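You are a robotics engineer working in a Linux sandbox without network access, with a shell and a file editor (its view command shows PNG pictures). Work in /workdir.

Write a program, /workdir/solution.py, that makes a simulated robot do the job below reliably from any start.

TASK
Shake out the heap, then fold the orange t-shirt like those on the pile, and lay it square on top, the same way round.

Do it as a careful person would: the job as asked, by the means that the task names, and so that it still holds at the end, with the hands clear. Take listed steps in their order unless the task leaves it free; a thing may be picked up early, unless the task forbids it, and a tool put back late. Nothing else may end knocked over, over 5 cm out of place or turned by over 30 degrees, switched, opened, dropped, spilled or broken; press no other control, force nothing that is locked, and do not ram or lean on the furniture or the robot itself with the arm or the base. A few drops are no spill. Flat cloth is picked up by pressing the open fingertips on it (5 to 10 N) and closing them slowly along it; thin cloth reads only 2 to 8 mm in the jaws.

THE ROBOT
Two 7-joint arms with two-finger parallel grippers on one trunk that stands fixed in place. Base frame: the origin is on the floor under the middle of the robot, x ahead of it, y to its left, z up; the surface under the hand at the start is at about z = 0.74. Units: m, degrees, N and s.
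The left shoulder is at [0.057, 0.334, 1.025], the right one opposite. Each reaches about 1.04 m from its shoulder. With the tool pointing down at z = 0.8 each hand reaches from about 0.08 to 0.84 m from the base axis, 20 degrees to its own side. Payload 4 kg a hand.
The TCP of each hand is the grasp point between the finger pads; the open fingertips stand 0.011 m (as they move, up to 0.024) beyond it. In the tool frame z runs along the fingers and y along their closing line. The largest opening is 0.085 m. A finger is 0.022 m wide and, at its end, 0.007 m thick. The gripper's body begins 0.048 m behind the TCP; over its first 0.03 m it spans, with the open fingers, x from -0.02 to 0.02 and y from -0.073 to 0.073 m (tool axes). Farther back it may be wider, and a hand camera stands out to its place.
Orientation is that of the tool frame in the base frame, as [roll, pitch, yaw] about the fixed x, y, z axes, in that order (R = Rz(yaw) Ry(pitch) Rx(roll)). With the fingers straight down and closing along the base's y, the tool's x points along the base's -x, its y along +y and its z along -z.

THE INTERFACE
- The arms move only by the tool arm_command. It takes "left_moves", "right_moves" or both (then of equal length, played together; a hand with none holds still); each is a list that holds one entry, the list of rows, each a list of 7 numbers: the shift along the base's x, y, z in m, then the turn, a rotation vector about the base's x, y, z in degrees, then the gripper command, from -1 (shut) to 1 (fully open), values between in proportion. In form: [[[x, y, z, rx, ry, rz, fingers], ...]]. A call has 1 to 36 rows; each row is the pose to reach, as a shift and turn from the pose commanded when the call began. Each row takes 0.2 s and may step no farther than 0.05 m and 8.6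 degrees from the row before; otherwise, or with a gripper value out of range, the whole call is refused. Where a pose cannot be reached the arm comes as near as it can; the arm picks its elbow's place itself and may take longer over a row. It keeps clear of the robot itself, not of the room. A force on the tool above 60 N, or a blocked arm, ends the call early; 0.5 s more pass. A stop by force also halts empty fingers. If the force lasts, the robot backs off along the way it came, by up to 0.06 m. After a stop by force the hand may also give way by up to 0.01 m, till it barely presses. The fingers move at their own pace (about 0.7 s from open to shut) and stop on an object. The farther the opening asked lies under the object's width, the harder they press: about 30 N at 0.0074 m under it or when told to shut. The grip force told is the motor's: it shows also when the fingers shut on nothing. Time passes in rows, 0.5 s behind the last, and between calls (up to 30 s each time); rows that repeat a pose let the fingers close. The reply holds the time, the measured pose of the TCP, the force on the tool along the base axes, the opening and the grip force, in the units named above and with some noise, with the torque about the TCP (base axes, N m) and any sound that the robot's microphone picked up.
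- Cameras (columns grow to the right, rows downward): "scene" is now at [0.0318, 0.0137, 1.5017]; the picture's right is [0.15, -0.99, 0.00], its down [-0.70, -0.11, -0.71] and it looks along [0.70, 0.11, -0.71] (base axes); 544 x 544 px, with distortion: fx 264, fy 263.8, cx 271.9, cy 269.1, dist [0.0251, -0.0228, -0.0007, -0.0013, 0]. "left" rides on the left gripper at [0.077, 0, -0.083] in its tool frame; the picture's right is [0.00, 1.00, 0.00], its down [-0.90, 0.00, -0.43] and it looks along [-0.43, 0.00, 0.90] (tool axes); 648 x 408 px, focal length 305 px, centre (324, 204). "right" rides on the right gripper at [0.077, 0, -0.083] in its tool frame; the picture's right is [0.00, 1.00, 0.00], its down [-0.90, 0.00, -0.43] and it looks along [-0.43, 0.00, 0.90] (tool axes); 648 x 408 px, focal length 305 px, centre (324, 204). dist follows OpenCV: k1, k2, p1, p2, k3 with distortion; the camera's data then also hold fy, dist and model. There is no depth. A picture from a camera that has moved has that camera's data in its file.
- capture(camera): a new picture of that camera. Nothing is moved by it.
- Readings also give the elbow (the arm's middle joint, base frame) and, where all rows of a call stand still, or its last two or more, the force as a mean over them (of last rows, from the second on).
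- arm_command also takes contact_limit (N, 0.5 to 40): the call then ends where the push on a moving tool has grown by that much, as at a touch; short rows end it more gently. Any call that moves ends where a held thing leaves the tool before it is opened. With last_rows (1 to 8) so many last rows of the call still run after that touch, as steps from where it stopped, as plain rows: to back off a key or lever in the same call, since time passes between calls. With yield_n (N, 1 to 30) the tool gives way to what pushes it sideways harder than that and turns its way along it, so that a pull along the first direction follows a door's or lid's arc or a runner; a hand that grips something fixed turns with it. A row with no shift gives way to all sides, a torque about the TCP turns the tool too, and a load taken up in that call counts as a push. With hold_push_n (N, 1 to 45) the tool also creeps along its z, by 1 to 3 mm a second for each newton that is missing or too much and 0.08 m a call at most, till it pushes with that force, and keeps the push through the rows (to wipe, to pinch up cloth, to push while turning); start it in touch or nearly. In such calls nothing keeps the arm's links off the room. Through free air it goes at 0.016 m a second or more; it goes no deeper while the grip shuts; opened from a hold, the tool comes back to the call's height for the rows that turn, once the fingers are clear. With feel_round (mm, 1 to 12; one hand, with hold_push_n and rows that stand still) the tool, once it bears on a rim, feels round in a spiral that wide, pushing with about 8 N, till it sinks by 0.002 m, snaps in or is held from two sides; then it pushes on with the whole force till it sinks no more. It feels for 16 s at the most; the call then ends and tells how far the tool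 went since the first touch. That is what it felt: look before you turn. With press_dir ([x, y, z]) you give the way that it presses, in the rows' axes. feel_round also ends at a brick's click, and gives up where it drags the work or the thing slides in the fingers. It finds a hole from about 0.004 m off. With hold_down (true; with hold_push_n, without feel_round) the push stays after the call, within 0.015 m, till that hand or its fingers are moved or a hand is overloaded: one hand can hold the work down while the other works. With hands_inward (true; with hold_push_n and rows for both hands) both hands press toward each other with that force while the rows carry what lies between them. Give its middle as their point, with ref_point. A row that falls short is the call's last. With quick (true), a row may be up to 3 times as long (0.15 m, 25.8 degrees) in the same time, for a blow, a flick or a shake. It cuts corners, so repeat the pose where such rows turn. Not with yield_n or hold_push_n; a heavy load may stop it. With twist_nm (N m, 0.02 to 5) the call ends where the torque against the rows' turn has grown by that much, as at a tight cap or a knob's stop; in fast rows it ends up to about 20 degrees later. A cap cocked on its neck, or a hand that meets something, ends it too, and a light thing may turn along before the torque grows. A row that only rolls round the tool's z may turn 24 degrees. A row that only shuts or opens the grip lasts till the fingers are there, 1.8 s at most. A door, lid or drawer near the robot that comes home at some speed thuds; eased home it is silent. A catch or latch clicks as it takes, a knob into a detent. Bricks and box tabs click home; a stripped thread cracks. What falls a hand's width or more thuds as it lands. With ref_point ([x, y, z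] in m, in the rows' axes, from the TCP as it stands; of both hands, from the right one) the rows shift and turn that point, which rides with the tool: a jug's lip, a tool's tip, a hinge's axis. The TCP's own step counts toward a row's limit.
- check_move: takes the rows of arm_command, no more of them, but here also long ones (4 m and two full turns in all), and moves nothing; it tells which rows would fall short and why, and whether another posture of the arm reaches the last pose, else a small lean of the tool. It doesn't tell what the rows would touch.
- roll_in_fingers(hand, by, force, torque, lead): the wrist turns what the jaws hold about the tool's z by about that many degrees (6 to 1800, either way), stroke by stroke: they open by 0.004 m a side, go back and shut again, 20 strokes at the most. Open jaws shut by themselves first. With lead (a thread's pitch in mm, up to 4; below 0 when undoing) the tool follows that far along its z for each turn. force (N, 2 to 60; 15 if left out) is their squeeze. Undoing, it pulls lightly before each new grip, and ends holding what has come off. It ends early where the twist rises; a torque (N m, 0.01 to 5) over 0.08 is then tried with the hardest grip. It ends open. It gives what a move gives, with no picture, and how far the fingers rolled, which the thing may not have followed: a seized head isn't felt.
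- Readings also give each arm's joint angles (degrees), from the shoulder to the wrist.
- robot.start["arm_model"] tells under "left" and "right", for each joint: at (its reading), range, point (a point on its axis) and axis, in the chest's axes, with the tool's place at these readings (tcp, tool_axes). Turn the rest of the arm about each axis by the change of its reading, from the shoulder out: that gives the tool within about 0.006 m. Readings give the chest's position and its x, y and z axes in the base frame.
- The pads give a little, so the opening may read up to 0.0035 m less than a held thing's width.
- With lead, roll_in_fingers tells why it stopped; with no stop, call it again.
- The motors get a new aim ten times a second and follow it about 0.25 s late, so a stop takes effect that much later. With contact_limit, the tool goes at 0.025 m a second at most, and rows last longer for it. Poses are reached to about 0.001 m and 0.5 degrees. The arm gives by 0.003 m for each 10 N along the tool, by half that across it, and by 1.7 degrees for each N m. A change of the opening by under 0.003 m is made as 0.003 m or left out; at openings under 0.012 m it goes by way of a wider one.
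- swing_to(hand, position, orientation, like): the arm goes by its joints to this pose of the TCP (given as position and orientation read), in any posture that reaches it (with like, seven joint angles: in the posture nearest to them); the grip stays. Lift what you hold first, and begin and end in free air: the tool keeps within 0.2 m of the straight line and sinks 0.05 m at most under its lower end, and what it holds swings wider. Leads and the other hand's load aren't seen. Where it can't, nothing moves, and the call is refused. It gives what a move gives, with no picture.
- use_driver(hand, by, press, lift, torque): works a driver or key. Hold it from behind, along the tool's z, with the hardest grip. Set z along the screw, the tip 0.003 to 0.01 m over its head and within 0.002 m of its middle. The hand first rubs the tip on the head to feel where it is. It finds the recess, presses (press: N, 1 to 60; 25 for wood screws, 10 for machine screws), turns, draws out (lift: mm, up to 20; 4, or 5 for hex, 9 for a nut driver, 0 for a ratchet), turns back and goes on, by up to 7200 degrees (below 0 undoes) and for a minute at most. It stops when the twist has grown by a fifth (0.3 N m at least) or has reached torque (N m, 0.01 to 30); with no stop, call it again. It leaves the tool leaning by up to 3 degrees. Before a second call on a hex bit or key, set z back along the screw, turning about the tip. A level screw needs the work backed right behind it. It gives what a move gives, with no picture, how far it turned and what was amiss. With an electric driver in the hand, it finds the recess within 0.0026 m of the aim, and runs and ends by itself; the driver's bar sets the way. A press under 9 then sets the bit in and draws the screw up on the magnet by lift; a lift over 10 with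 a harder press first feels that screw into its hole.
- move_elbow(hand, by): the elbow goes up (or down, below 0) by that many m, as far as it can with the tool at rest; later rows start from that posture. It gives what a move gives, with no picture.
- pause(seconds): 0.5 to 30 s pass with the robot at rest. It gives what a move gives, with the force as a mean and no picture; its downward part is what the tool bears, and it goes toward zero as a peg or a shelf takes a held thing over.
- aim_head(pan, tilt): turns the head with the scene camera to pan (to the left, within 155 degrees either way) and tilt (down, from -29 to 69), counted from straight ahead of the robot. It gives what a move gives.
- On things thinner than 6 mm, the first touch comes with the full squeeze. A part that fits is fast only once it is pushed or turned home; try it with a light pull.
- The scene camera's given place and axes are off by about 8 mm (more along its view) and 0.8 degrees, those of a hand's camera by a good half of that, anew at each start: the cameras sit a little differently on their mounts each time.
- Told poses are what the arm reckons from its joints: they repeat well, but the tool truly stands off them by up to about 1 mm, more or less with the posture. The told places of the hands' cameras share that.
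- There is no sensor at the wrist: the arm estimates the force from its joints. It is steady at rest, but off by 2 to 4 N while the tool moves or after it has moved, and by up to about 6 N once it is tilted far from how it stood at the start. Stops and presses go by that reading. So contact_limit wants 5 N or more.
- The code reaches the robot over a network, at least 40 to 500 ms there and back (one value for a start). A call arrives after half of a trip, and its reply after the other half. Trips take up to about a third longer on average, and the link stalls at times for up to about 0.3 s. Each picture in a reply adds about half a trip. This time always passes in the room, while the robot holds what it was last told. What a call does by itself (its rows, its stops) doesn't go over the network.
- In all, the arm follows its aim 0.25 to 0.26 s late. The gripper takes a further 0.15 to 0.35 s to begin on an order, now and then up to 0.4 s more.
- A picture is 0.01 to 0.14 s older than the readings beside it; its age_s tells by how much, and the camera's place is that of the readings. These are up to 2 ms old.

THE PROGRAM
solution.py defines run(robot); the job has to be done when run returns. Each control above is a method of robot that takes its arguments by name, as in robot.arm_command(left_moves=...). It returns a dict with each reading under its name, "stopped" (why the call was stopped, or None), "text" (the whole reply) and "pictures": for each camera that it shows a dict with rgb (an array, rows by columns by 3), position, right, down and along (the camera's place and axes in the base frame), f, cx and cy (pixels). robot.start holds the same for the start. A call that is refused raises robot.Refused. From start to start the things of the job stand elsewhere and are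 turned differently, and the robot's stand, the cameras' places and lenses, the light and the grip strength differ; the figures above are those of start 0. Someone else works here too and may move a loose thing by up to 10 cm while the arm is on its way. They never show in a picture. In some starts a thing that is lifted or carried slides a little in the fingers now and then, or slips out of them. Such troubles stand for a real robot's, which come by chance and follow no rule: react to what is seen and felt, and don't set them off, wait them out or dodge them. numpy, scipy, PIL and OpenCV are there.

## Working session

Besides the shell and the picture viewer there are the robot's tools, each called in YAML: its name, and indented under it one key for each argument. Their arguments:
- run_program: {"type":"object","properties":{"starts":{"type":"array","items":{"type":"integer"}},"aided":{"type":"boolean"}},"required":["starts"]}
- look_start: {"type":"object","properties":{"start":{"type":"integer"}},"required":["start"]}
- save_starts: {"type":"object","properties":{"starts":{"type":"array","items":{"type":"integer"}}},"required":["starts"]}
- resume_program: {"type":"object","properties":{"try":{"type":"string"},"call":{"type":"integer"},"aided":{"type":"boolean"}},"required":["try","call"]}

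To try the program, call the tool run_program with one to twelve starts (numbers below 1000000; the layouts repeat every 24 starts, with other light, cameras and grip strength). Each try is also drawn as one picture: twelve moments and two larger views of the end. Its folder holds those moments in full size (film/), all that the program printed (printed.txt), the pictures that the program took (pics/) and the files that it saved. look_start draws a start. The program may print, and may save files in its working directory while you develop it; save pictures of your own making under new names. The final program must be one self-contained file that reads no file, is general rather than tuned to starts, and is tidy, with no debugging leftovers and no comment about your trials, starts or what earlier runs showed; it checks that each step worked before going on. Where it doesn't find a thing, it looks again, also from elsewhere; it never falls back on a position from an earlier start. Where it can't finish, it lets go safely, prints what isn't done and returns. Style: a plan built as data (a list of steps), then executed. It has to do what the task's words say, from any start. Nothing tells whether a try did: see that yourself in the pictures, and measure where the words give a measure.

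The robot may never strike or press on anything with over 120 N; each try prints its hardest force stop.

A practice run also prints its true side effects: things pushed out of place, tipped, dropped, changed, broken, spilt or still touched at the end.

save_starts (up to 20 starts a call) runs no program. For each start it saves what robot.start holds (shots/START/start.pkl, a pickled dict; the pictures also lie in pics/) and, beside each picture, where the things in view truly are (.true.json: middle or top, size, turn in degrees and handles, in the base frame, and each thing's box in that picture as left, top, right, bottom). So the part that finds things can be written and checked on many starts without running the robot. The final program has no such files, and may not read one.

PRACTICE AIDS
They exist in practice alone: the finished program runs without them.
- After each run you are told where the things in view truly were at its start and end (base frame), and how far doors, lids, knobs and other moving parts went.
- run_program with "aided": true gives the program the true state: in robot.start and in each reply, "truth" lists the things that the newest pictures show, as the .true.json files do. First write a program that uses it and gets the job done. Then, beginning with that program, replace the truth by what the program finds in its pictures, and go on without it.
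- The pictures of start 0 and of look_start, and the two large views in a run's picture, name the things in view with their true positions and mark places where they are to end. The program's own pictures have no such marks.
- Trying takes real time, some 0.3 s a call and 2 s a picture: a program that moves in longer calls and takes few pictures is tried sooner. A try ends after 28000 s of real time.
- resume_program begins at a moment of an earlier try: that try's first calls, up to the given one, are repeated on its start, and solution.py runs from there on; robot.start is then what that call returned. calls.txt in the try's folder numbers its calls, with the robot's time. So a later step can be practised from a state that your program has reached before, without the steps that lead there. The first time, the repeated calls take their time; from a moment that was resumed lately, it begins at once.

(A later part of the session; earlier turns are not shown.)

```bash
cd /workdir; cat src/a_motion.py src/b_vision.py src/dev.py src/t4.py; cat /tmp/mkD.py /tmp/v6.py /tmp/s1.py
```

```text
"""Shake out the heap, fold the orange t-shirt and lay it on the pile."""
from collections import namedtuple

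import cv2
import numpy as np
from scipy.ndimage import maximum_filter1d
from scipy.optimize import least_squares
from scipy.spatial.distance import cdist
from scipy.spatial.transform import Rotation
from scipy.stats import theilslopes

TABLE = 0.74
PILE_HEIGHT = 0.041
HANDS = ("left", "right")
SIDE = {"left": 1, "right": -1}
OTHER = {"left": "right", "right": "left"}
SHOULDER = {h: np.array([0.057, 0.334 * SIDE[h], 1.025]) for h in HANDS}
WRIST_BACK, WRIST_NEAREST, WRIST_FARTHEST = 0.31, 0.27, 0.705
CAMERA_MOUNT = np.array([0.077, 0.0, -0.083])
CLEAR_VIEW = np.array([-0.23, 0.0, 0.973])
WIDE, SHUT = 0.085, 0.0
HOME_JOINTS = np.array([-52, 34, -63, 82, 30, 82, -11])

HALF_PATTERN = np.array([[0.0, 0.18], [0.28, 0.18], [0.258, 0.235], [0.345, 0.285], [0.405, 0.18], [0.445, 0.06], [0.427, 0.03]])
PATTERN = np.vstack([HALF_PATTERN, HALF_PATTERN[::-1] * [1, -1]]) - [0.22, 0]
PRINT = np.array([0.08, 0.0])
FOLDED_WIDTH, FOLDED_LENGTH, HEM_WIDTH = 0.212, 0.244, 0.202
TOWARD_ROBOT = np.array([-1.0, 0.0])

# A way to hold the shirt up: how far the hands draw apart at most (in all, and from where they gripped), how much the
# fingers lean inward, the path that lays it down (distance beyond the laying place, height), where the collar points then.
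Hold = namedtuple("Hold", "span draw splay path collar")
BY_TIPS = Hold(0.46, 0.46, 20, ((0.415, 0.44), (0.365, 0.325), (0.09, 0.05), (0, 0.01)), -90)
BY_TOP = Hold(0.46, 0.04, 20, ((0.51, 0.47), (0.49, 0.41), (0.36, 0.33), (0.08, 0.05), (0, 0.01)), 180)
BY_HEM = Hold(0.33, 0.07, 15, ((0.51, 0.49), (0.49, 0.42), (0.4, 0.35), (0.115, 0.055), (0.025, 0.009)), 0)
BY_SIDE = Hold(0.425, 0.025, 10, ((0.53, 0.48), (0.49, 0.35), (0.3, 0.27), (0.07, 0.055), (0, 0.008)), -90)
BY_CREASE = Hold(0.47, 0.015, 0, ((0.45, 0.42), (0.39, 0.29), (0.25, 0.22), (0.065, 0.05), (0, 0.006)), -90)


class Setback(Exception):
    """A step did not give what the next one needs."""


class Tangle(Setback):
    """The shirt has to be shaken out anew."""


def require(condition, trouble, kind=Setback):
    if not condition:
        raise kind(trouble)


# ---------------------------------------------------------------- geometry

def unit(v):
    return np.asarray(v, float) / max(np.linalg.norm(v), 1e-9)


def heading(v):
    return float(np.degrees(np.arctan2(v[1], v[0])))


def direction(degrees):
    return np.array([np.cos(np.radians(degrees)), np.sin(np.radians(degrees))])


def across(v):
    """The plane vector v, turned a quarter to the left."""
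    return np.array([-v[1], v[0]])


def above(xy, height):
    return np.array([xy[0], xy[1], TABLE + height])


def nearest_turn(angle, wanted, period=180.0):
    return wanted + (angle - wanted + period / 2) % period - period / 2


def line_turn(left, right):
    """How far the line between two hands is turned from lying side by side."""
    return nearest_turn(heading(left - right) - 90, 0, 360)


def tilt(lean):
    return Rotation.from_rotvec([lean[1], -lean[0], 0], degrees=True).as_matrix()


def tool(yaw, lean=(0.0, 0.0)):
    """Fingers down with the hand camera on the side `yaw`; the tips then lean out by `lean` (x, y degrees)."""
    return tilt(lean) @ Rotation.from_euler("z", yaw, degrees=True).as_matrix() @ np.diag([1.0, -1.0, -1.0])


def in_reach(hand, point, axes, margin=0.0):
    """Whether the wrist is within the arm's range and not bent too far."""
    arm = point - WRIST_BACK * axes[:, 2] - SHOULDER[hand]
    length, bend = np.linalg.norm(arm), np.degrees(np.arccos(unit(arm) @ axes[:, 2]))
    return WRIST_NEAREST - margin < length < WRIST_FARTHEST + margin and bend < 120 + 115 * (WRIST_FARTHEST + margin - length)


def outwards(hand, point):
    """The way to lean the fingers so that the wrist comes into the arm's range."""
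    offset = point[:2] - SHOULDER[hand][:2]
    return unit(offset) * (1 if np.linalg.norm(offset) > 0.38 or point[2] > TABLE + 0.25 else -1)


def reachable(hand, point, axes, opening):
    """The pose, leaning about its fingertips as much more as the arm needs to get there."""
    tips = point + fingertip(opening) * axes[:, 2]
    for more in range(91):
        leaning = tilt(more * outwards(hand, tips)) @ axes
        point = tips - fingertip(opening) * leaning[:, 2]
        if in_reach(hand, point, leaning):
            break
    return point, leaning, opening


def grip_pose(tips, yaw, lean=(0.0, 0.0)):
    """The hand with its shut fingertips at a point."""
    axes = tool(yaw, lean)
    return tips - fingertip(SHUT) * axes[:, 2], axes


def view_pose(hand, target, distance, yaw=0.0, lean=13.0):
    """The open hand placed so that its camera sees the target clear of the fingers."""
    for more in range(0, 61, 2):
        axes = tool(yaw, lean * direction(yaw) + more * outwards(hand, target))
        point = target - axes @ (distance * CLEAR_VIEW + CAMERA_MOUNT)
        if in_reach(hand, point, axes):
            break
    return point, axes, WIDE


def pinch_pose(hand, xy, closing, opening, yaw_near=0.0, height=0.0, lean_near=0.0):
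    """Both fingertips pressed down about xy, closing along `closing` or as nearly so as the arm can reach."""
    wanted = nearest_turn(heading(closing) + 90, yaw_near)
    choices = sorted(((turn, lean) for turn in range(-90, 91, 5) for lean in range(-24, 37, 2)),
                     key=lambda c: 2 * abs(c[0]) + abs(c[1] - lean_near))
    for turn, lean in choices:
        way = direction(wanted + turn)
        axes = tool(wanted + turn, lean * way)
        tips = above(xy + way * np.clip(lean, -15, 15) * 0.0004, height + 0.011 * np.sin(np.radians(abs(lean))))
        point = tips - fingertip(opening) * axes[:, 2]
        if in_reach(hand, point, axes):
            return point, axes, opening
    raise Tangle("the cloth lies out of reach")


def fingertip(opening):
    """How far the fingertips stand beyond the TCP."""
    return 0.011 + 0.0135 * (1 - (opening / WIDE) ** 2)


# ------------------------------------------------------------------ motion

class Arms:
    """Moves the hands through absolute poses: (position, axes, opening), None to keep."""

    def __init__(self, robot):
        self.robot = robot
        self.state = robot.start
        self.aim, self.home = {}, {h: np.array([0.5, 0.45 * SIDE[h], 1.03]) for h in HANDS}
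        self.opening = {h: self.gap(h) if self.gap(h) > 0.012 else SHUT for h in HANDS}
        self.resync()

    def position(self, hand):
        return np.array(self.state[hand + "_position"])

    def axes(self, hand):
        return Rotation.from_euler("xyz", self.state[hand + "_orientation"], degrees=True).as_matrix()

    def tips(self, hand):
        return self.position(hand) + fingertip(self.opening[hand]) * self.axes(hand)[:, 2]

    def yaw(self, hand):
        """The yaw that `tool` would be given for the hand as it stands."""
        axes = self.aim[hand][1]
        return heading(Rotation.align_vectors([[0, 0, -1]], [axes[:, 2]])[0].apply(axes[:, 0]))

    def force(self, hand):
        return np.array(self.state[hand + "_force"])

    def gap(self, hand):
        return self.state[hand + "_finger_gap"]

    def holds(self, hand):
        return self.opening[hand] == SHUT and self.gap(hand) > 0.0006

    def resync(self, hands=HANDS):
        for hand in hands:
            self.aim[hand] = (self.position(hand), self.axes(hand))

    def wait(self, seconds):
        self.state = self.robot.pause(seconds=seconds)

    def unwind(self, hand):
        """Swing an empty hand home, if its arm has drifted toward the limits of its joints."""
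        if np.abs(self.state[hand + "_joint angles"] - HOME_JOINTS).max() > 32:
            self.state = self.robot.swing_to(hand=hand, position=self.home[hand].tolist(), orientation=[180, 0, 0],
                                             like=HOME_JOINTS.tolist())
            self.resync([hand])

    def move(self, *keys, step=0.045, hold=0, **options):
        """Pass through the keys, each {hand: pose} and maybe its own "step". Tells why it stopped."""
        hands = [h for h in HANDS if any(h in key for key in keys)]
        tracks = {h: [(*self.aim[h], self.opening[h])] for h in hands}
        for key in keys:
            legs, rows = {}, 1
            for hand in hands:
                start = tracks[hand][-1]
                given = (*key.get(hand, ()), None, None, None)
                end = [old if new is None else new for old, new in zip(start, given)]
                if not in_reach(hand, *end[:2], margin=0.004):
                    end = reachable(hand, *end)
                turn = Rotation.from_matrix(end[1] @ start[1].T).as_rotvec()
                need = max(np.linalg.norm(end[0] - start[0]) / key.get("step", step),
                           np.degrees(np.linalg.norm(turn)) / 8.0)
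                rows = max(rows, int(np.ceil(need - 1e-6)))
                legs[hand] = start, end, turn
            for hand, (start, end, turn) in legs.items():
                for part in np.arange(1, rows + 1) / rows:
                    tracks[hand].append((start[0] + part * (end[0] - start[0]),
                                         Rotation.from_rotvec(part * turn).as_matrix() @ start[1], end[2]))
        tracks = {h: track[1:] + track[-1:] * hold for h, track in tracks.items()}
        for first in range(0, len(tracks[hands[0]]), 36):
            stopped = self._play({h: track[first:first + 36] for h, track in tracks.items()}, options)
            if stopped:
                return stopped
        return None

    def _play(self, tracks, options):
        moves = {}
        for hand, track in tracks.items():
            origin, axes = self.aim[hand]
            moves[hand + "_moves"] = [[
                [*(p - origin).tolist(), *Rotation.from_matrix(r @ axes.T).as_rotvec(degrees=True).tolist(),
                 float(np.clip(2 * opening / WIDE - 1, -1, 1))] for p, r, opening in track]]
        self.state = self.robot.arm_command(**moves, **options)
        stopped = self.state["stopped"]
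        for hand, track in tracks.items():
            self.aim[hand], self.opening[hand] = track[-1][:2], track[-1][2]
            lag = np.linalg.norm(self.position(hand) - self.aim[hand][0]) - 0.001 * np.linalg.norm(self.force(hand))
            if lag > 0.02 and not stopped:
                stopped = f"the {hand} hand fell short"
            if stopped or lag > 0.004:
                self.resync([hand])
        return stopped

# ----------------------------------------------------------------- cameras

def project(picture, points):
    offset = np.asarray(points, float) - picture["position"]
    depth = np.maximum(offset @ picture["along"], 1e-3)
    x, y = offset @ picture["right"] / depth, offset @ picture["down"] / depth
    if picture.get("dist") is not None:
        k1, k2, p1, p2, k3 = picture["dist"]
        r2 = np.minimum(x * x + y * y, 2.5)
        radial = 1 + r2 * (k1 + r2 * (k2 + r2 * k3))
        x, y = (x * radial + 2 * p1 * x * y + p2 * (r2 + 2 * x * x),
                y * radial + p1 * (r2 + 2 * y * y) + 2 * p2 * x * y)
    return np.stack([picture["cx"] + picture["f"] * x,
                     picture["cy"] + picture.get("fy", picture["f"]) * y], axis=-1)


def camera_axes(picture):
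    return np.array([picture["right"], picture["down"], picture["along"]], float).T


def remounted(picture, mount):
    """The picture with its camera shifted and turned by `mount`, given in the camera's axes."""
    axes = camera_axes(picture)
    right, down, along = (axes @ Rotation.from_rotvec(mount[3:]).as_matrix()).T
    return dict(picture, position=picture["position"] + axes @ mount[:3], right=right, down=down, along=along)


def unobstructed(picture):
    """The part of a picture that the robot's own fingers and arms leave free."""
    rows, columns = picture["rgb"].shape[:2]
    free = np.full((rows, columns), 255, np.uint8)
    if picture["camera"] in HANDS:
        finger = np.array([[0, 360], [75, 330], [165, 232], [242, 232], [242, 320], [200, 408], [0, 408]])
        for outline in (finger, finger * [-1, 1] + [columns, 0]):
            cv2.fillPoly(free, [outline], 0)
    for joint in picture.get("arm_points", ()):
        depth = (joint - picture["position"]) @ picture["along"]
        if depth > 0.08:
            cv2.circle(free, np.int32(project(picture, joint)).tolist(), int(0.05 * picture["f"] / depth), 0, -1)
    return free


class Sheet:
    """A picture redrawn on a plane, with the first axis along the rows and the second along the columns."""

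    def __init__(self, picture, origin, first, second, size, cell=0.002):
        self.origin, self.cell = np.asarray(origin, float), cell
        self.basis = np.array([first, second], float)
        grid = np.mgrid[:int(size[0] / cell), :int(size[1] / cell)].transpose(1, 2, 0)
        self.places = self.origin + cell * grid @ self.basis
        pixels = project(picture, self.places).astype(np.float32)
        self.rgb = cv2.remap(picture["rgb"], pixels, None, cv2.INTER_CUBIC)
        self.seen = cv2.remap(unobstructed(picture), pixels, None, cv2.INTER_NEAREST) > 0

    def place(self, pixels):
        """Base-frame places of (column, row) pixels."""
        return self.origin + self.cell * np.asarray(pixels, float)[..., ::-1] @ self.basis


def top_view(picture, height=0.004, cell=0.002):
    return Sheet(picture, [1.05, 0.7, TABLE + height], [-1, 0, 0], [0, -1, 0], (0.95, 1.5), cell)


def features(picture):
    """Features of the table top, as sight lines in the camera's axes, and their descriptors."""
    sheet = top_view(picture, 0.03, 0.0015)
    grey = cv2.cvtColor(sheet.rgb, cv2.COLOR_RGB2GRAY)
    grey = cv2.convertScaleAbs(grey, alpha=128 / max(grey[sheet.seen].mean(), 1))
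    points, codes = cv2.SIFT_create(1200, contrastThreshold=0.012).detectAndCompute(
        cv2.GaussianBlur(grey, (0, 0), 0.8), cv2.erode(sheet.seen.astype(np.uint8), np.ones((15, 15))))
    places = sheet.place(np.array([p.pt for p in points]).reshape(-1, 2) - 0.25)
    rays = (places - picture["position"]) @ camera_axes(picture)
    return rays / np.linalg.norm(rays, axis=1, keepdims=True), codes, places


def fit_mounts(pictures):
    """How the cameras truly sit on their mounts: the sight lines to matched features have to meet."""
    names = sorted({p["camera"] for p in pictures})
    found = [features(p) for p in pictures]
    pairs = []
    for i, (rays_i, codes_i, places_i) in enumerate(found):
        for j, (rays_j, codes_j, places_j) in enumerate(found[:i]):
            apart = np.linalg.norm(np.subtract(pictures[i]["position"], pictures[j]["position"]))
            if apart > 0.06 and min(len(rays_i), len(rays_j)) >= 2:
                near = (cdist(places_i, places_j) < 0.06).astype(np.uint8)
                matches = cv2.BFMatcher().knnMatch(codes_i, codes_j, k=2, mask=near)
                kept = [m[0] for m in matches if len(m) == 2 and m[0].distance < min(0.65 * m[1].distance, 260)]
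                pairs.append((i, j, rays_i[[m.queryIdx for m in kept]], rays_j[[m.trainIdx for m in kept]]))

    def misses(values):
        cameras = [remounted(p, values.reshape(-1, 6)[names.index(p["camera"])]) for p in pictures]
        out = [np.zeros(0)]
        for i, j, rays_i, rays_j in pairs:
            a, b = rays_i @ camera_axes(cameras[i]).T, rays_j @ camera_axes(cameras[j]).T
            base = unit(cameras[j]["position"] - cameras[i]["position"])
            na, nb = np.cross(base, a), np.cross(base, b)
            out.append(np.sum(na * b, axis=1) / np.sqrt(np.sum(na * na + nb * nb, axis=1)) * pictures[i]["f"])
        return np.concatenate(out)

    spread = np.concatenate([np.repeat([0.005, 0.008], 3) * (1 if n in HANDS else 1.7) for n in names])
    values = np.zeros(len(spread))
    for limit in (16.0, 3.0, 1.2):
        good = np.abs(misses(values)) < limit
        values = least_squares(lambda v: np.concatenate([misses(v)[good], 0.4 * v / spread]), values,
                               x_scale=spread, loss="soft_l1", f_scale=0.5).x
    return dict(zip(names, values.reshape(-1, 6))), int(good.sum())


import time as _time, pickle as _pickle, traceback as _tb
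_T0=_time.time(); _N=[0]
def log(*a):
    with np.printoptions(precision=4,suppress=True,linewidth=250):
        with open('log.txt','a') as f: f.write(' '.join(f'{x:.4f}' if isinstance(x,float) else str(x) for x in a)+'\n')
def note(arms,tag):
    r=arms.state
    log(f"[{_time.time()-_T0:5.0f}s clk {r['clock']:.1f}] {tag}", *[f"{h[0]}:{np.round(arms.position(h),3).tolist()} F{r[h+'_force']} g{r[h+'_finger_gap']:.4f}" for h in HANDS], (r['stopped'] or '')[:60])
def dump(**k):
    _N[0]+=1; _pickle.dump(k,open(f'dump{_N[0]:02d}.pkl','wb'))
class Spy:
    def __init__(s,r): s._r=r; s.start=r.start; s.Refused=r.Refused; s.truth=r.start.get('truth'); s.n=0; s.pics=0
    def __getattr__(s,n):
        def f(**k):
            s.n+=1; out=getattr(s._r,n)(**k)
            if n=='capture': s.truth=out.get('truth'); s.pics+=1
            else:
                with open('text.txt','a') as g: g.write(f"#{s.n} {n} "+' | '.join(l for l in out['text'].split('\n') if not any(w in l for w in('torque','force:','gap:','chest','head pan','truth')))[:1200]+'\n')
            return out
        return f
def truth(job,tag):
    note(job.arms,f'#{job.robot.n} pic{job.robot.pics} '+tag)
    for t in job.robot.truth or []:
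        if t.get('name')=='orange t-shirt': log('    T',{k:v for k,v in t.items() if k not in('name','box','centre')})
def snap(job,tag):
    job.picture('scene'); truth(job,tag)
def save_job(job):
    _pickle.dump({k:v for k,v in job.__dict__.items() if k in('mounts','front','near','pile_edge','middle','span','twists','up','crease','others','over_pile')}|{'lays':[tuple(h) for h in job.lays]}|{'pile':job.pile.__dict__},open('job.pkl','wb'))
def restore(robot,d):
    job=Job(Spy(robot)); J=_pickle.loads(d); p=J.pop('pile'); job.__dict__.update(J); job.pile=Box(p['centre'],p['up'],p['width'],p['length']); job.lays=[Hold(*h) for h in job.lays]; job.arms.home['right'][1]=min(job.middle-0.32,-0.45); save_job(job); return job
class OutOfTime(Exception): pass
CAP=(470,600); RESUME=None
def budget(job,index=3):
    if job.arms.state['clock']>CAP[index>3]: raise OutOfTime()
def resumed(robot,steps,job):
    if RESUME is None: return 0,job
    job=restore(robot,RESUME[0]); exec(RESUME[2]); return steps.index(globals()[RESUME[1]]),job
_run=run
def run(robot):
    try: _run(robot)
    except OutOfTime: log('OUT OF TIME')
    except Exception: log(_tb.format_exc())
_inspect=inspect; _forced=[0]
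def inspect(job):
    _inspect(job)
    if job.arms.state['clock']<350 and not _forced[0]:
        _forced[0]=1; raise Tangle('FORCED redo')
PLAN[-1]=(inspect,inspect)
import sys; sys.path.insert(0,'/workdir')
from ld import *
D=[dict(n=n,J=J,p=p,T=T) for n,J,p,T in moments(sys.argv[1],'laid')]
pickle.dump(D,open(sys.argv[2],'wb')); print(len(D))
import sys,time; sys.path.insert(0,'/workdir')
import ld
from ld import *
exec(open('/workdir/src/e_job.py').read(),ld.__dict__)
out=[]; ld.log=lambda *a:out.append(' '.join(f'{x:.3f}' if isinstance(x,float) else str(x) for x in a))
D=sum([pickle.load(open(f,'rb')) for f in sys.argv[1].split(',')],[]); ims=[]; r=float(sys.argv[3]) if len(sys.argv)>3 else 0.004
NM={BY_HEM:'HEM',BY_TOP:'TOP',BY_SIDE:'SIDE',BY_CREASE:'CREASE'}
for d in D[eval('slice('+(sys.argv[2] if len(sys.argv)>2 else 'None')+')')]:
    T=d['T']; H=np.array(T['own_corners'][:2])[:,:2]; ta=heading(np.array(T['neck'][:2])-H.mean(0))
    s=shirt_in(d['J'],d['p']); L=Layout(s,direction(90*round(ta/90))); out.clear()
    job=ld.Job.__new__(ld.Job); job.others=d['J'].get('others',[]); job.front=d['J']['front']; b=d['J']['pile']; job.pile=Box(b['centre'],b['up'],b['width'],b['length'])
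    opts=[(BY_CREASE,L.crease())]+L.holds()
    g,n=next(((g,NM[h]) for h,g in opts if job.can_take(g)),(None,''))
    if len(sys.argv)>4: print(d['n'],f'a{s.area:.3f} up{heading(L.up):.0f}/{ta:.0f}',n,[NM[h] for h,g_ in opts if g_],*out)
    tip=s.outermost(-TOWARD_ROBOT)
    if not g: n='T'+('L' if (tip-L.centre)@L.up<0 else 'R')
    ims.append(draw(d['n'][1:]+n,d['J'],d['p'],None,[g[0][0]] if g else [tip],r,[[p for p,_ in g]]+[[p-0.02*c,p+0.02*c] for p,c in g] if g else []))
save('/workdir/view/a.png',tile(ims,int(2000/(0.66/r))))
import sys; sys.path.insert(0,'/workdir')
from ld import *
log=lambda *a:None
for n,J,p,T in moments('017_*,018_*','laid,fold1'):
    if not T or n.startswith('018.18#') and int(n.split('#')[1])>63: continue
    oc=np.array(T['own_corners'])[:,:2]; up=unit(np.array(T['neck'][:2])-oc[:2].mean(0))
    sh=shirt_in(J,p,0.005); L=Layout(sh,up); t=heading(L.up)
    if not -125<t<30: continue
    s=L.seam(1)
    if s is None: print(n,f"t{t:.0f} a{sh.area:.3f} open{T['lies_open']} no seam"); continue
    c,u,b=s; sl=L.sleeve(1); out=across(u)
    nk=sh.neck(L.centre+0.08*L.up,L.up)
    print(n,f"t{t:.0f} a{sh.area:.3f} open{T['lies_open']} roll{np.linalg.norm(oc[:2]-c,axis=1).min():.3f} bend{b:.4f} sleeve along{(sl-c)@u:.3f} out{(sl-c)@out:.3f} d{np.linalg.norm(sl-c):.3f} tiperr{np.linalg.norm(oc[2:]-sl,axis=1).min():.3f} skew{heading(u)-t:.0f}", '' if not nk else f"neck along{(np.mean(nk,0)-c)@u:.3f} in{(c-np.mean(nk,0))@out:.3f}", 'P' if L.chest is not None else '')
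```

```bash
cd /workdir; python vw.py '019_*' close4:p 4 0.0012; ls runs 2>/dev/null | tail -30; ls
```

```text
017_start20
017_start21
017_start22
017_start4
017_start5
017_start8
018_start0
018_start13
018_start14
018_start16
018_start18
018_start2
018_start20
018_start21
018_start22
018_start4
018_start5
018_start8
019_start1
019_start10
019_start11
019_start12
019_start15
019_start17
019_start19
019_start23
019_start3
019_start6
019_start7
019_start9
exp
kin.py
layouts.pkl
ld.py
lg.py
mock.py
mrun.py
pics
runs
shots
solution.py
src
start0
tl.py
view
vw.py
```

View /workdir/view/a.png

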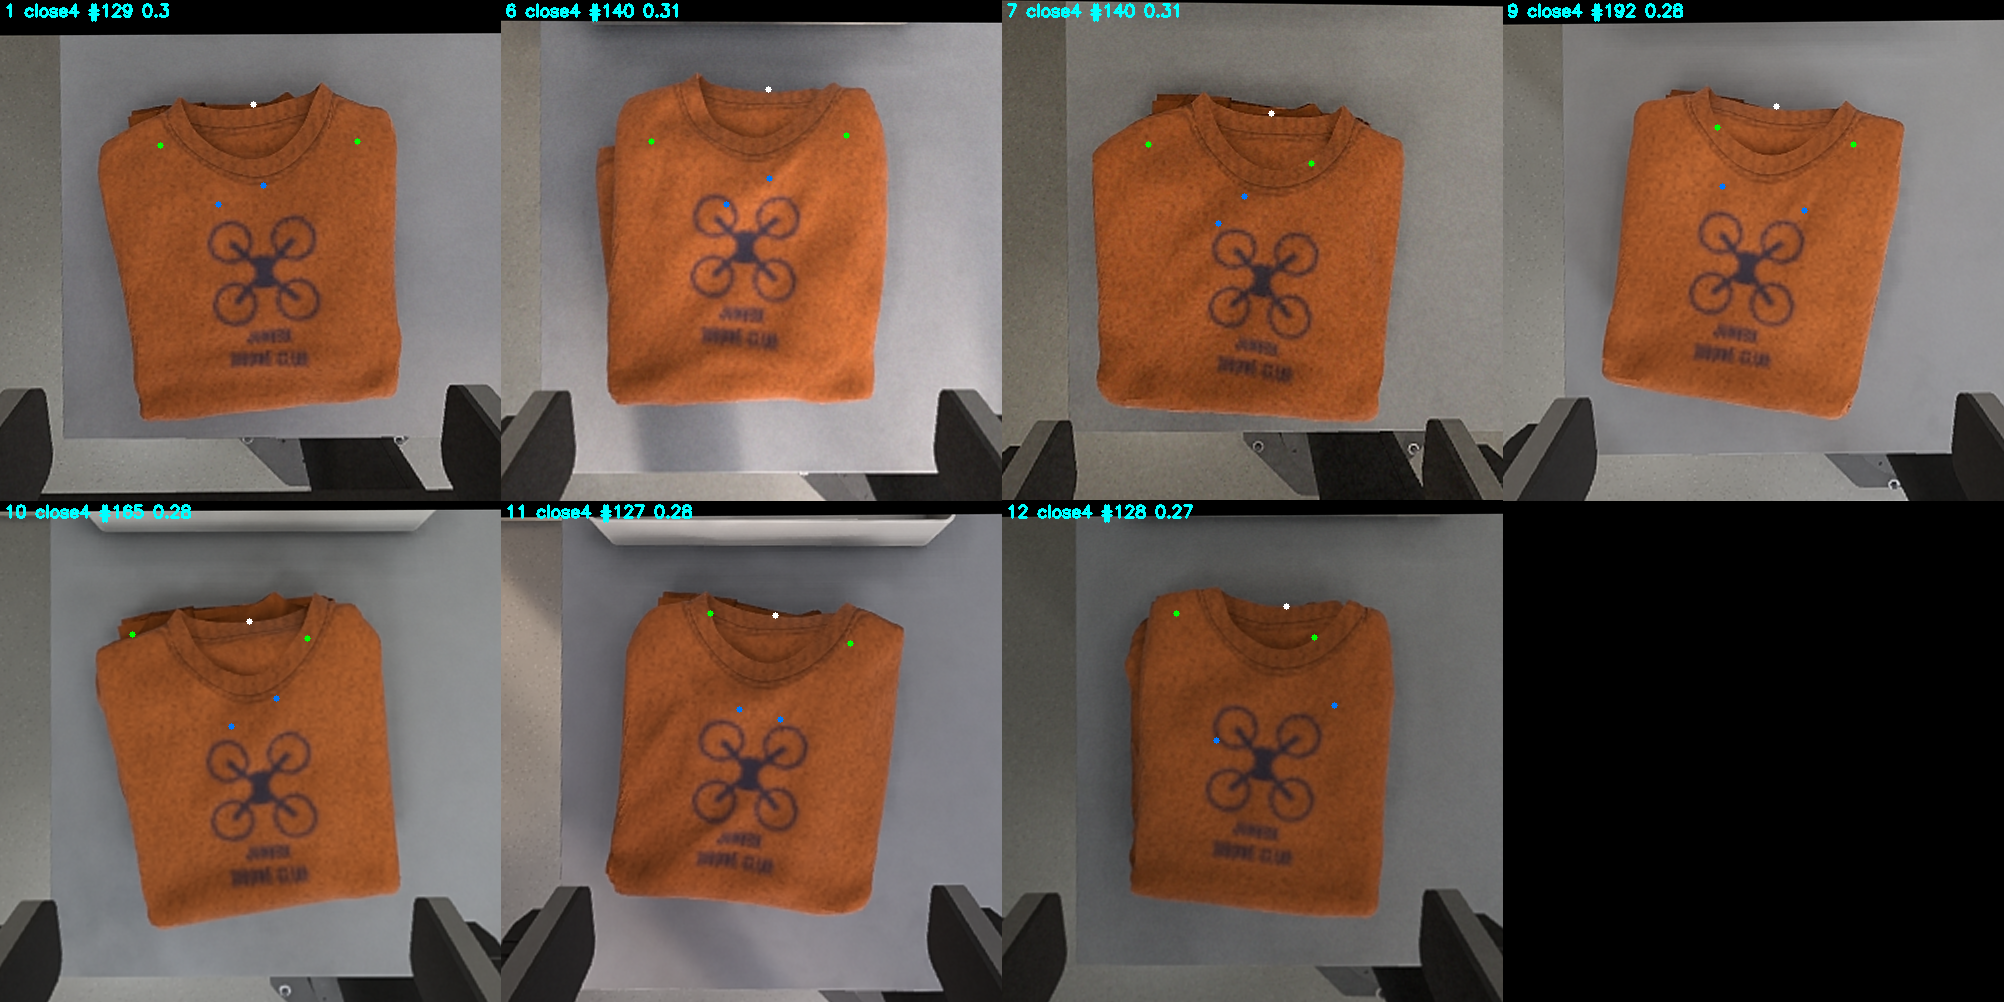

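```bash
cd /workdir; cat ld.py vw.py lg.py; python /tmp/f1.py '019_*'; cat /tmp/f1.py
```

```text
"""offline loader: shirts(runglob, tag) yields (name, job-like, picture, truth)"""
import sys,re,glob,pickle,os; sys.path.insert(0,'/workdir')
from tl import *
for f in 'a_motion b_vision c_find'.split(): exec(open(f'/workdir/src/{f}.py').read())
def moments(globs,tags):
    runs=[d for g in globs.split(',') for d in sorted(glob.glob('/workdir/runs/'+g),key=lambda d:int(re.search(r'start(\d+)',d).group(1)))]
    for d in runs:
        if not os.path.exists(d+'/job.pkl'): continue
        J=pickle.load(open(d+'/job.pkl','rb')); L=open(d+'/log.txt').read().split('\n')
        allp=sorted(f for f in glob.glob(d+'/pics/*.png') if not os.path.basename(f).startswith('000'))
        for i,l in enumerate(L):
            m=re.search(r'\] #(\d+) pic(\d+) (\w+)',l)
            if m and m.group(3) in tags.split(','):
                f=allp[int(m.group(2))-1+(not glob.glob(d+'/pics/000*'))]; cam=f[:-4].split('_')[-1]
                p=dict(remounted(load(f),J['mounts'][cam]),camera=cam)
                T=eval(L[i+1][6:]) if L[i+1].startswith('    T') else {}
                yield f"{d.split('/')[-1].replace('_start','.')}#{m.group(1)}",J,p,T
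def shirt_in(J,p,h=0.004):
    b=J['pile']; pile=Box(b['centre'],b['up'],b['width'],b['length'])
    return [q for q in patches(top_view(p,h),without=pile,least=0.002) if abs(q.centre[1]-J['middle'])<0.5][0]
def draw(name,J,p,T,pts=(),r=0.002,lines=()):
    xr=(J['near']-0.06,J['near']+0.58); yr=(J['middle']-.33,J['middle']+.33); im=ortho(p,0.744,xr,yr,r)
    px=lambda q:(int((yr[1]-q[1])/r),int((xr[1]-q[0])/r))
    if T: cv2.circle(im,px(T['neck']),2,(255,255,255),-1)
    for l in lines: cv2.polylines(im,[np.int32([px(q) for q in l])],False,(0,255,255),1)
    for k,q in enumerate(pts): cv2.circle(im,px(q),3,[(0,255,0),(0,120,255),(255,255,0),(255,0,255),(0,0,0)][k%5],-1)
    return lab(im,name)
"""vw.py run_glob tags [mode] [cols]: tiles of the scene pictures at tagged moments; tag:r = raw crop"""
import sys,re,glob,pickle,os; sys.path.insert(0,'/workdir')
from tl import *
for f in 'a_motion b_vision'.split(): exec(open(f'/workdir/src/{f}.py').read())
runs=[d for g in sys.argv[1].split(',') for d in sorted(glob.glob('/workdir/runs/'+g),key=lambda d:int(re.search(r'start(\d+)',d).group(1)))]
tags=sys.argv[2].split(','); cols=int(sys.argv[3]); res=float(sys.argv[4]) if len(sys.argv)>4 else 0.002
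ims=[]
for d in runs:
    J=pickle.load(open(d+'/job.pkl','rb')); L=open(d+'/log.txt').read().split('\n'); files=sorted(glob.glob(d+'/pics/*_scene.png'))
    for i,l in enumerate(L):
        m=re.search(r'\] #(\d+) pic(\d+) (\w+)',l)
        if not m: continue
        for t in tags:
            if t.split(':')[0]!=m.group(3): continue
            allp=sorted(f for f in glob.glob(d+'/pics/*.png') if not os.path.basename(f).startswith('000'))
            f=allp[int(m.group(2))-1+(not glob.glob(d+'/pics/000*'))]; p=load(f); cam=f[:-4].split('_')[-1]; p=remounted(p,J['mounts'][cam])
            T=eval(L[i+1][6:]) if L[i+1].startswith('    T') else {}
            if t.endswith(':r'):
                c=project(p,T.get('centre',T.get('neck',[0.55,J['middle'],0.9]))) if 0 else project(p,np.mean(T['own_corners'],0) if T else [0.55,J['middle'],0.95])
                x,y=np.clip(np.int32(c)-110,0,544-220); im=cv2.resize(p['rgb'][y:y+220,x:x+220],None,fx=0.0027/res,fy=0.0027/res,interpolation=cv2.INTER_CUBIC)
            else:
                if t.endswith(':p'): c=J['pile']['centre']; xr=(c[0]-.2,c[0]+.2); yr=(c[1]-.2,c[1]+.2); z=0.79; r=res*0.4/0.6
                else: xr=(J["near"]-0.06,J["near"]+0.54); yr=(J['middle']-.33,J['middle']+.33); z=0.745; r=res
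                im=ortho(p,z,xr,yr,r)
                for k,q in enumerate(T.get('own_corners',[])+([T['neck']] if T else [])):
                    cv2.circle(im,(int((yr[1]-q[1])/r),int((xr[1]-q[0])/r)),3,[(0,255,0),(0,255,0),(0,120,255),(0,120,255),(255,255,255)][k],-1)
            ims.append(lab(im,f"{d.split('start')[1]} {m.group(3)} #{m.group(1)} {T.get('lies_open','')}"))
save('/workdir/view/a.png',tile(ims,cols))
import sys,glob,re
for d in sorted(glob.glob('/workdir/runs/'+sys.argv[1]),key=lambda d:int(re.search(r'start(\d+)',d).group(1))):
    out=[]
    for l in open(d+'/log.txt'):
        l=l.rstrip(); m=re.match(r'\[ *\d+s clk ([\d.]+)\] (.*?) l:',l)
        if m:
            t=m.group(2)
            if t.startswith('=='): out.append(f"{t.split()[2]}@{float(m.group(1)):.0f}{t.split()[1]}")
            elif t.startswith('SETBACK'): out.append('!!'+t[8:70])
            elif t.startswith('stretch'): out.append('s'+t[8:]+('*' if 'stopped' in l else ''))
            elif t.startswith('end'): out.append(f'END@{m.group(1)}')
        elif l.startswith('layout'): w=l.split(); out.append(f"[{float(w[1]):.0f}° a{float(w[2]):.3f}{'' if w[3]=='None' else ' P'}]")
        elif l.startswith('tips'): out.append({'0':'HEM','-90':'SIDE','180':'TOP'}.get(l.split()[1],'?')+l.split()[-1][1:4])
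        elif l.startswith(('   seam','inspect')): out.append(re.sub(r'\s+',' ',l.strip()))
        elif l.startswith(('OUT','Trace')) or 'Error' in l: out.append(l)
    print(d.split('/')[-1],' '.join(out[2:]))
019.1#129 d[-0.004 -0.004] t-0.1 0.216x0.243 own out0.011 mean0.0043 fill1.004 pile out0.022 print[-0.024 -0.003]
019.6#140 d[0.004 0.006] t3.8 0.217x0.246 own out0.012 mean0.0033 fill1.006 pile out0.023 print[-0.014  0.002]
019.7#140 d[-0.006  0.005] t-1.7 0.233x0.244 own out0.010 mean0.0043 fill0.976 pile out0.030 print[-0.027 -0.012]
019.9#192 d[-0.002  0.002] t1.1 0.207x0.237 own out0.010 mean0.0027 fill1.000 pile out0.015 print[-0.023  0.004]
019.10#165 d[-0.004 -0.002] t-0.3 0.210x0.242 own out0.009 mean0.0036 fill0.997 pile out0.016 print[-0.037  0.   ]
019.11#127 d[-0.002 -0.003] t1.0 0.209x0.236 own out0.007 mean0.0023 fill1.005 pile out0.010 print[-0.027  0.004]
019.12#128 d[-0.002 -0.006] t0.3 0.199x0.243 own out0.011 mean0.0026 fill1.016 pile out0.012 print[-0.02  -0.001]
import sys; sys.path.insert(0,'/workdir')
from ld import *
for n,J,p,T in moments(sys.argv[1],'close4'):
    b=J['pile']; pile=Box(b['centre'],b['up'],b['width'],b['length']); B=np.array([pile.up,pile.left]).T
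    P=[x for x in patches(top_view(p,PILE_HEIGHT+0.012),least=0.02,sever=0.006) if pile.outside(x.centre)<0]
    if not P: print(n,'none'); continue
    x=P[0]; bx=fit_box(x,pile.up); m=np.median(x.print_points(),0); o=bx.outside(x.outline)
    print(n,f"d{np.round((bx.centre-pile.centre)@B,3)} t{heading(bx.up)-heading(pile.up):.1f} {bx.width:.3f}x{bx.length:.3f} own out{o.max():.3f} mean{np.abs(o).mean():.4f} fill{x.area/bx.width/bx.length:.3f} pile out{pile.outside(x.outline).max():.3f} print{np.round((m-bx.centre)@B,3)}")
```

```bash
cd /workdir; for s in 1 6 7 9 10 11 12; do echo "== $s"; grep -E "^(second|strip|half|packet|inspect|   seam|   far)" runs/019_start$s/log.txt | cut -c1-220; done; python vw.py '019_start1,019_start6,019_start7,019_start10,019_start11' fold1,fold2,pulled,fold3 4 0.00135
```

```text
== 1
   seam 0.0050 0.4605 0.1814 0.1788 0.1370
second [ 0.282  -0.2593] -0.0000 0.0016 [array([ 0.554, -0.03 ]), array([ 0.642, -0.338])] [np.float64(0.272), np.float64(0.36)] collar 0.1150 False
   far seam (array([ 0.55 , -0.012]), array([ 0.04  , -0.9992]), np.float64(0.0025070860418837633))
strip [ 0.396  -0.2501] -87.4916 0.2084 0.4658 0.0030 0.0149
half [np.float64(0.45893598968602456), np.float64(0.46751537699353074)] [np.float64(0.244127274649476), np.float64(0.23475883997092206)] 0.0134 [np.float64(0.20425177234674757), np.float64(0.2221995943328077)] hem 0.2057
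packet [ 0.3735 -0.121 ] -90.1652 0.2234 0.2265 0.0100 pile [0.4254 0.1882] 6.1094 0.2029 0.2321
inspect 0.2160 0.2426 0.0110 0.0221 -0.0244 -0.0028
== 6
   seam 0.0038 0.4647 0.1578 0.1610 0.1410
second [ 0.34   -0.1273] -1.4321 0.0044 [array([0.618 , 0.0959]), array([ 0.698 , -0.2195])] [np.float64(0.2723566341972482), np.float64(0.36023750904690877)] collar 0.1080 False
   far seam (array([0.614, 0.114]), array([ 0.0267, -0.9996]), np.float64(0.0033684994938348173))
strip [ 0.4554 -0.1219] -91.2025 0.2104 0.4629 0.0031 0.0117
half [np.float64(0.4460696644683514), np.float64(0.46310789351292964)] [np.float64(0.18746484200490898), np.float64(0.1950588044884668)] -0.0347 [np.float64(0.1998666457101303), np.float64(0.20931091227115073)] hem 0.217
packet [ 0.46   -0.0928] -93.3851 0.2249 0.2309 0.0144 pile [0.5075 0.3197] -3.4062 0.2050 0.2306
inspect 0.2170 0.2457 0.0116 0.0234 -0.0138 0.0030
== 7
   seam 0.0056 0.4652 0.1759 0.1720 0.1592
second [ 0.3343 -0.2434] 2.1476 0.0022 [array([ 0.604, -0.012]), array([ 0.7145, -0.3225])] [np.float64(0.27819600980881304), np.float64(0.37700156156205816)] collar 0.1190 False
   far seam (array([0.606, 0.004]), array([-0.0133, -0.9999]), np.float64(0.007402978350360073))
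strip [ 0.4538 -0.2354] -85.1942 0.2168 0.4677 0.0045 0.0217
half [np.float64(0.4555875014609375), np.float64(0.46953828353613974)] [np.float64(0.23867670321098067), np.float64(0.251922498688528)] 0.0193 [np.float64(0.21221039919971116), np.float64(0.21291538579736605)] hem 0.2006
packet [ 0.4417 -0.1071] -88.8949 0.2290 0.2253 0.0167 pile [0.4726 0.1889] -3.1171 0.1991 0.2281
inspect 0.2326 0.2445 0.0096 0.0295 -0.0267 -0.0130
== 9
   seam 0.0015 0.4780 0.1770 0.1668 0.1397
second [ 0.2561 -0.122 ] -0.3581 0.0011 [array([0.5305, 0.1   ]), array([ 0.606 , -0.2179])] [np.float64(0.27305096885290886), np.float64(0.3505244557136453)] collar 0.1030 False
   far seam (array([0.532, 0.114]), array([ 0., -1.]), np.float64(0.0018181818181818197))
strip [ 0.3655 -0.1094] -90.9043 0.1996 0.4622 0.0022 0.0127
half [np.float64(0.45703777462468975), np.float64(0.462537089564674)] [np.float64(0.19054074076583769), np.float64(0.19701436951358972)] -0.0322 [np.float64(0.21027458899856577), np.float64(0.20930027519079797)] hem 0.19
packet [ 0.363  -0.0992] -92.8477 0.2105 0.2274 0.0054 pile [0.4433 0.3345] -9.8522 0.2036 0.2255
inspect 0.2068 0.2368 0.0100 0.0149 -0.0227 0.0041
== 10
   seam 0.0054 0.4790 0.1839 0.1674 0.1474
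second [ 0.3732 -0.173 ] 0.4407 0.0015 [array([0.656 , 0.0461]), array([ 0.7295, -0.2581])] [np.float64(0.2845298945005404), np.float64(0.35567394352430864)] collar 0.1080 False
   far seam (array([0.65 , 0.062]), array([-0.0133, -0.9999]), np.float64(0.004496570019619495))
strip [ 0.4865 -0.1641] -89.5001 0.2081 0.4683 0.0028 0.0113
half [np.float64(0.46601716238071306), np.float64(0.4695170291532084)] [np.float64(0.20200868673241001), np.float64(0.20190477068258383)] -0.0240 [np.float64(0.21596520435579994), np.float64(0.21956898717812148)] hem 0.1
packet [ 0.4819 -0.1091] -94.1037 0.2177 0.2368 0.0054 pile [0.5622 0.2779] 9.4101 0.1987 0.2303
inspect 0.2102 0.2417 0.0086 0.0159 -0.0369 0.0002
== 11
   seam 0.0056 0.4812 0.1792 0.1655 0.1455
second [ 0.3259 -0.1112] 1.2276 0.0012 [array([0.6085, 0.1141]), array([ 0.6865, -0.1983])] [np.float64(0.28742420341909325), np.float64(0.3586792742855072)] collar 0.1150 False
   far seam (array([0.606, 0.128]), array([ 0., -1.]), np.float64(0.0009090909090909098))
strip [ 0.4402 -0.1012] -88.7308 0.2131 0.4720 0.0036 0.0162
half [np.float64(0.4726055761955697), np.float64(0.4741052081822481)] [np.float64(0.20790279562470865), np.float64(0.22294398045891728)] -0.0106 [np.float64(0.230126168612674), np.float64(0.21658461576514376)] hem 0.1925
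packet [ 0.4446 -0.1097] -92.9313 0.2164 0.2378 0.0076 pile [0.5246 0.3336] -7.3315 0.2011 0.2286
inspect 0.2090 0.2356 0.0074 0.0103 -0.0272 0.0042
== 12
   seam 0.0007 0.4613 0.1817 0.1731 0.1387
second [ 0.2494 -0.15  ] -1.4783 0.0006 [array([0.529, 0.068]), array([ 0.5895, -0.2456])] [np.float64(0.2738889782365236), np.float64(0.3424177757751692)] collar 0.1040 False
   far seam (array([0.53 , 0.084]), array([-0.0133, -0.9999]), np.float64(0.004229927053496505))
strip [ 0.3546 -0.1388] -92.4346 0.1916 0.4617 0.0020 0.0140
half [np.float64(0.46084895521167857), np.float64(0.4627897197904332)] [np.float64(0.1853101900796649), np.float64(0.1930003578423348)] -0.0368 [np.float64(0.2146940390930135), np.float64(0.20894463590909823)] hem 0.1841
packet [ 0.3611 -0.0976] -94.7665 0.1964 0.2255 0.0110 pile [0.4502 0.2978] -3.6744 0.2052 0.2311
inspect 0.1993 0.2428 0.0111 0.0121 -0.0203 -0.0006
```

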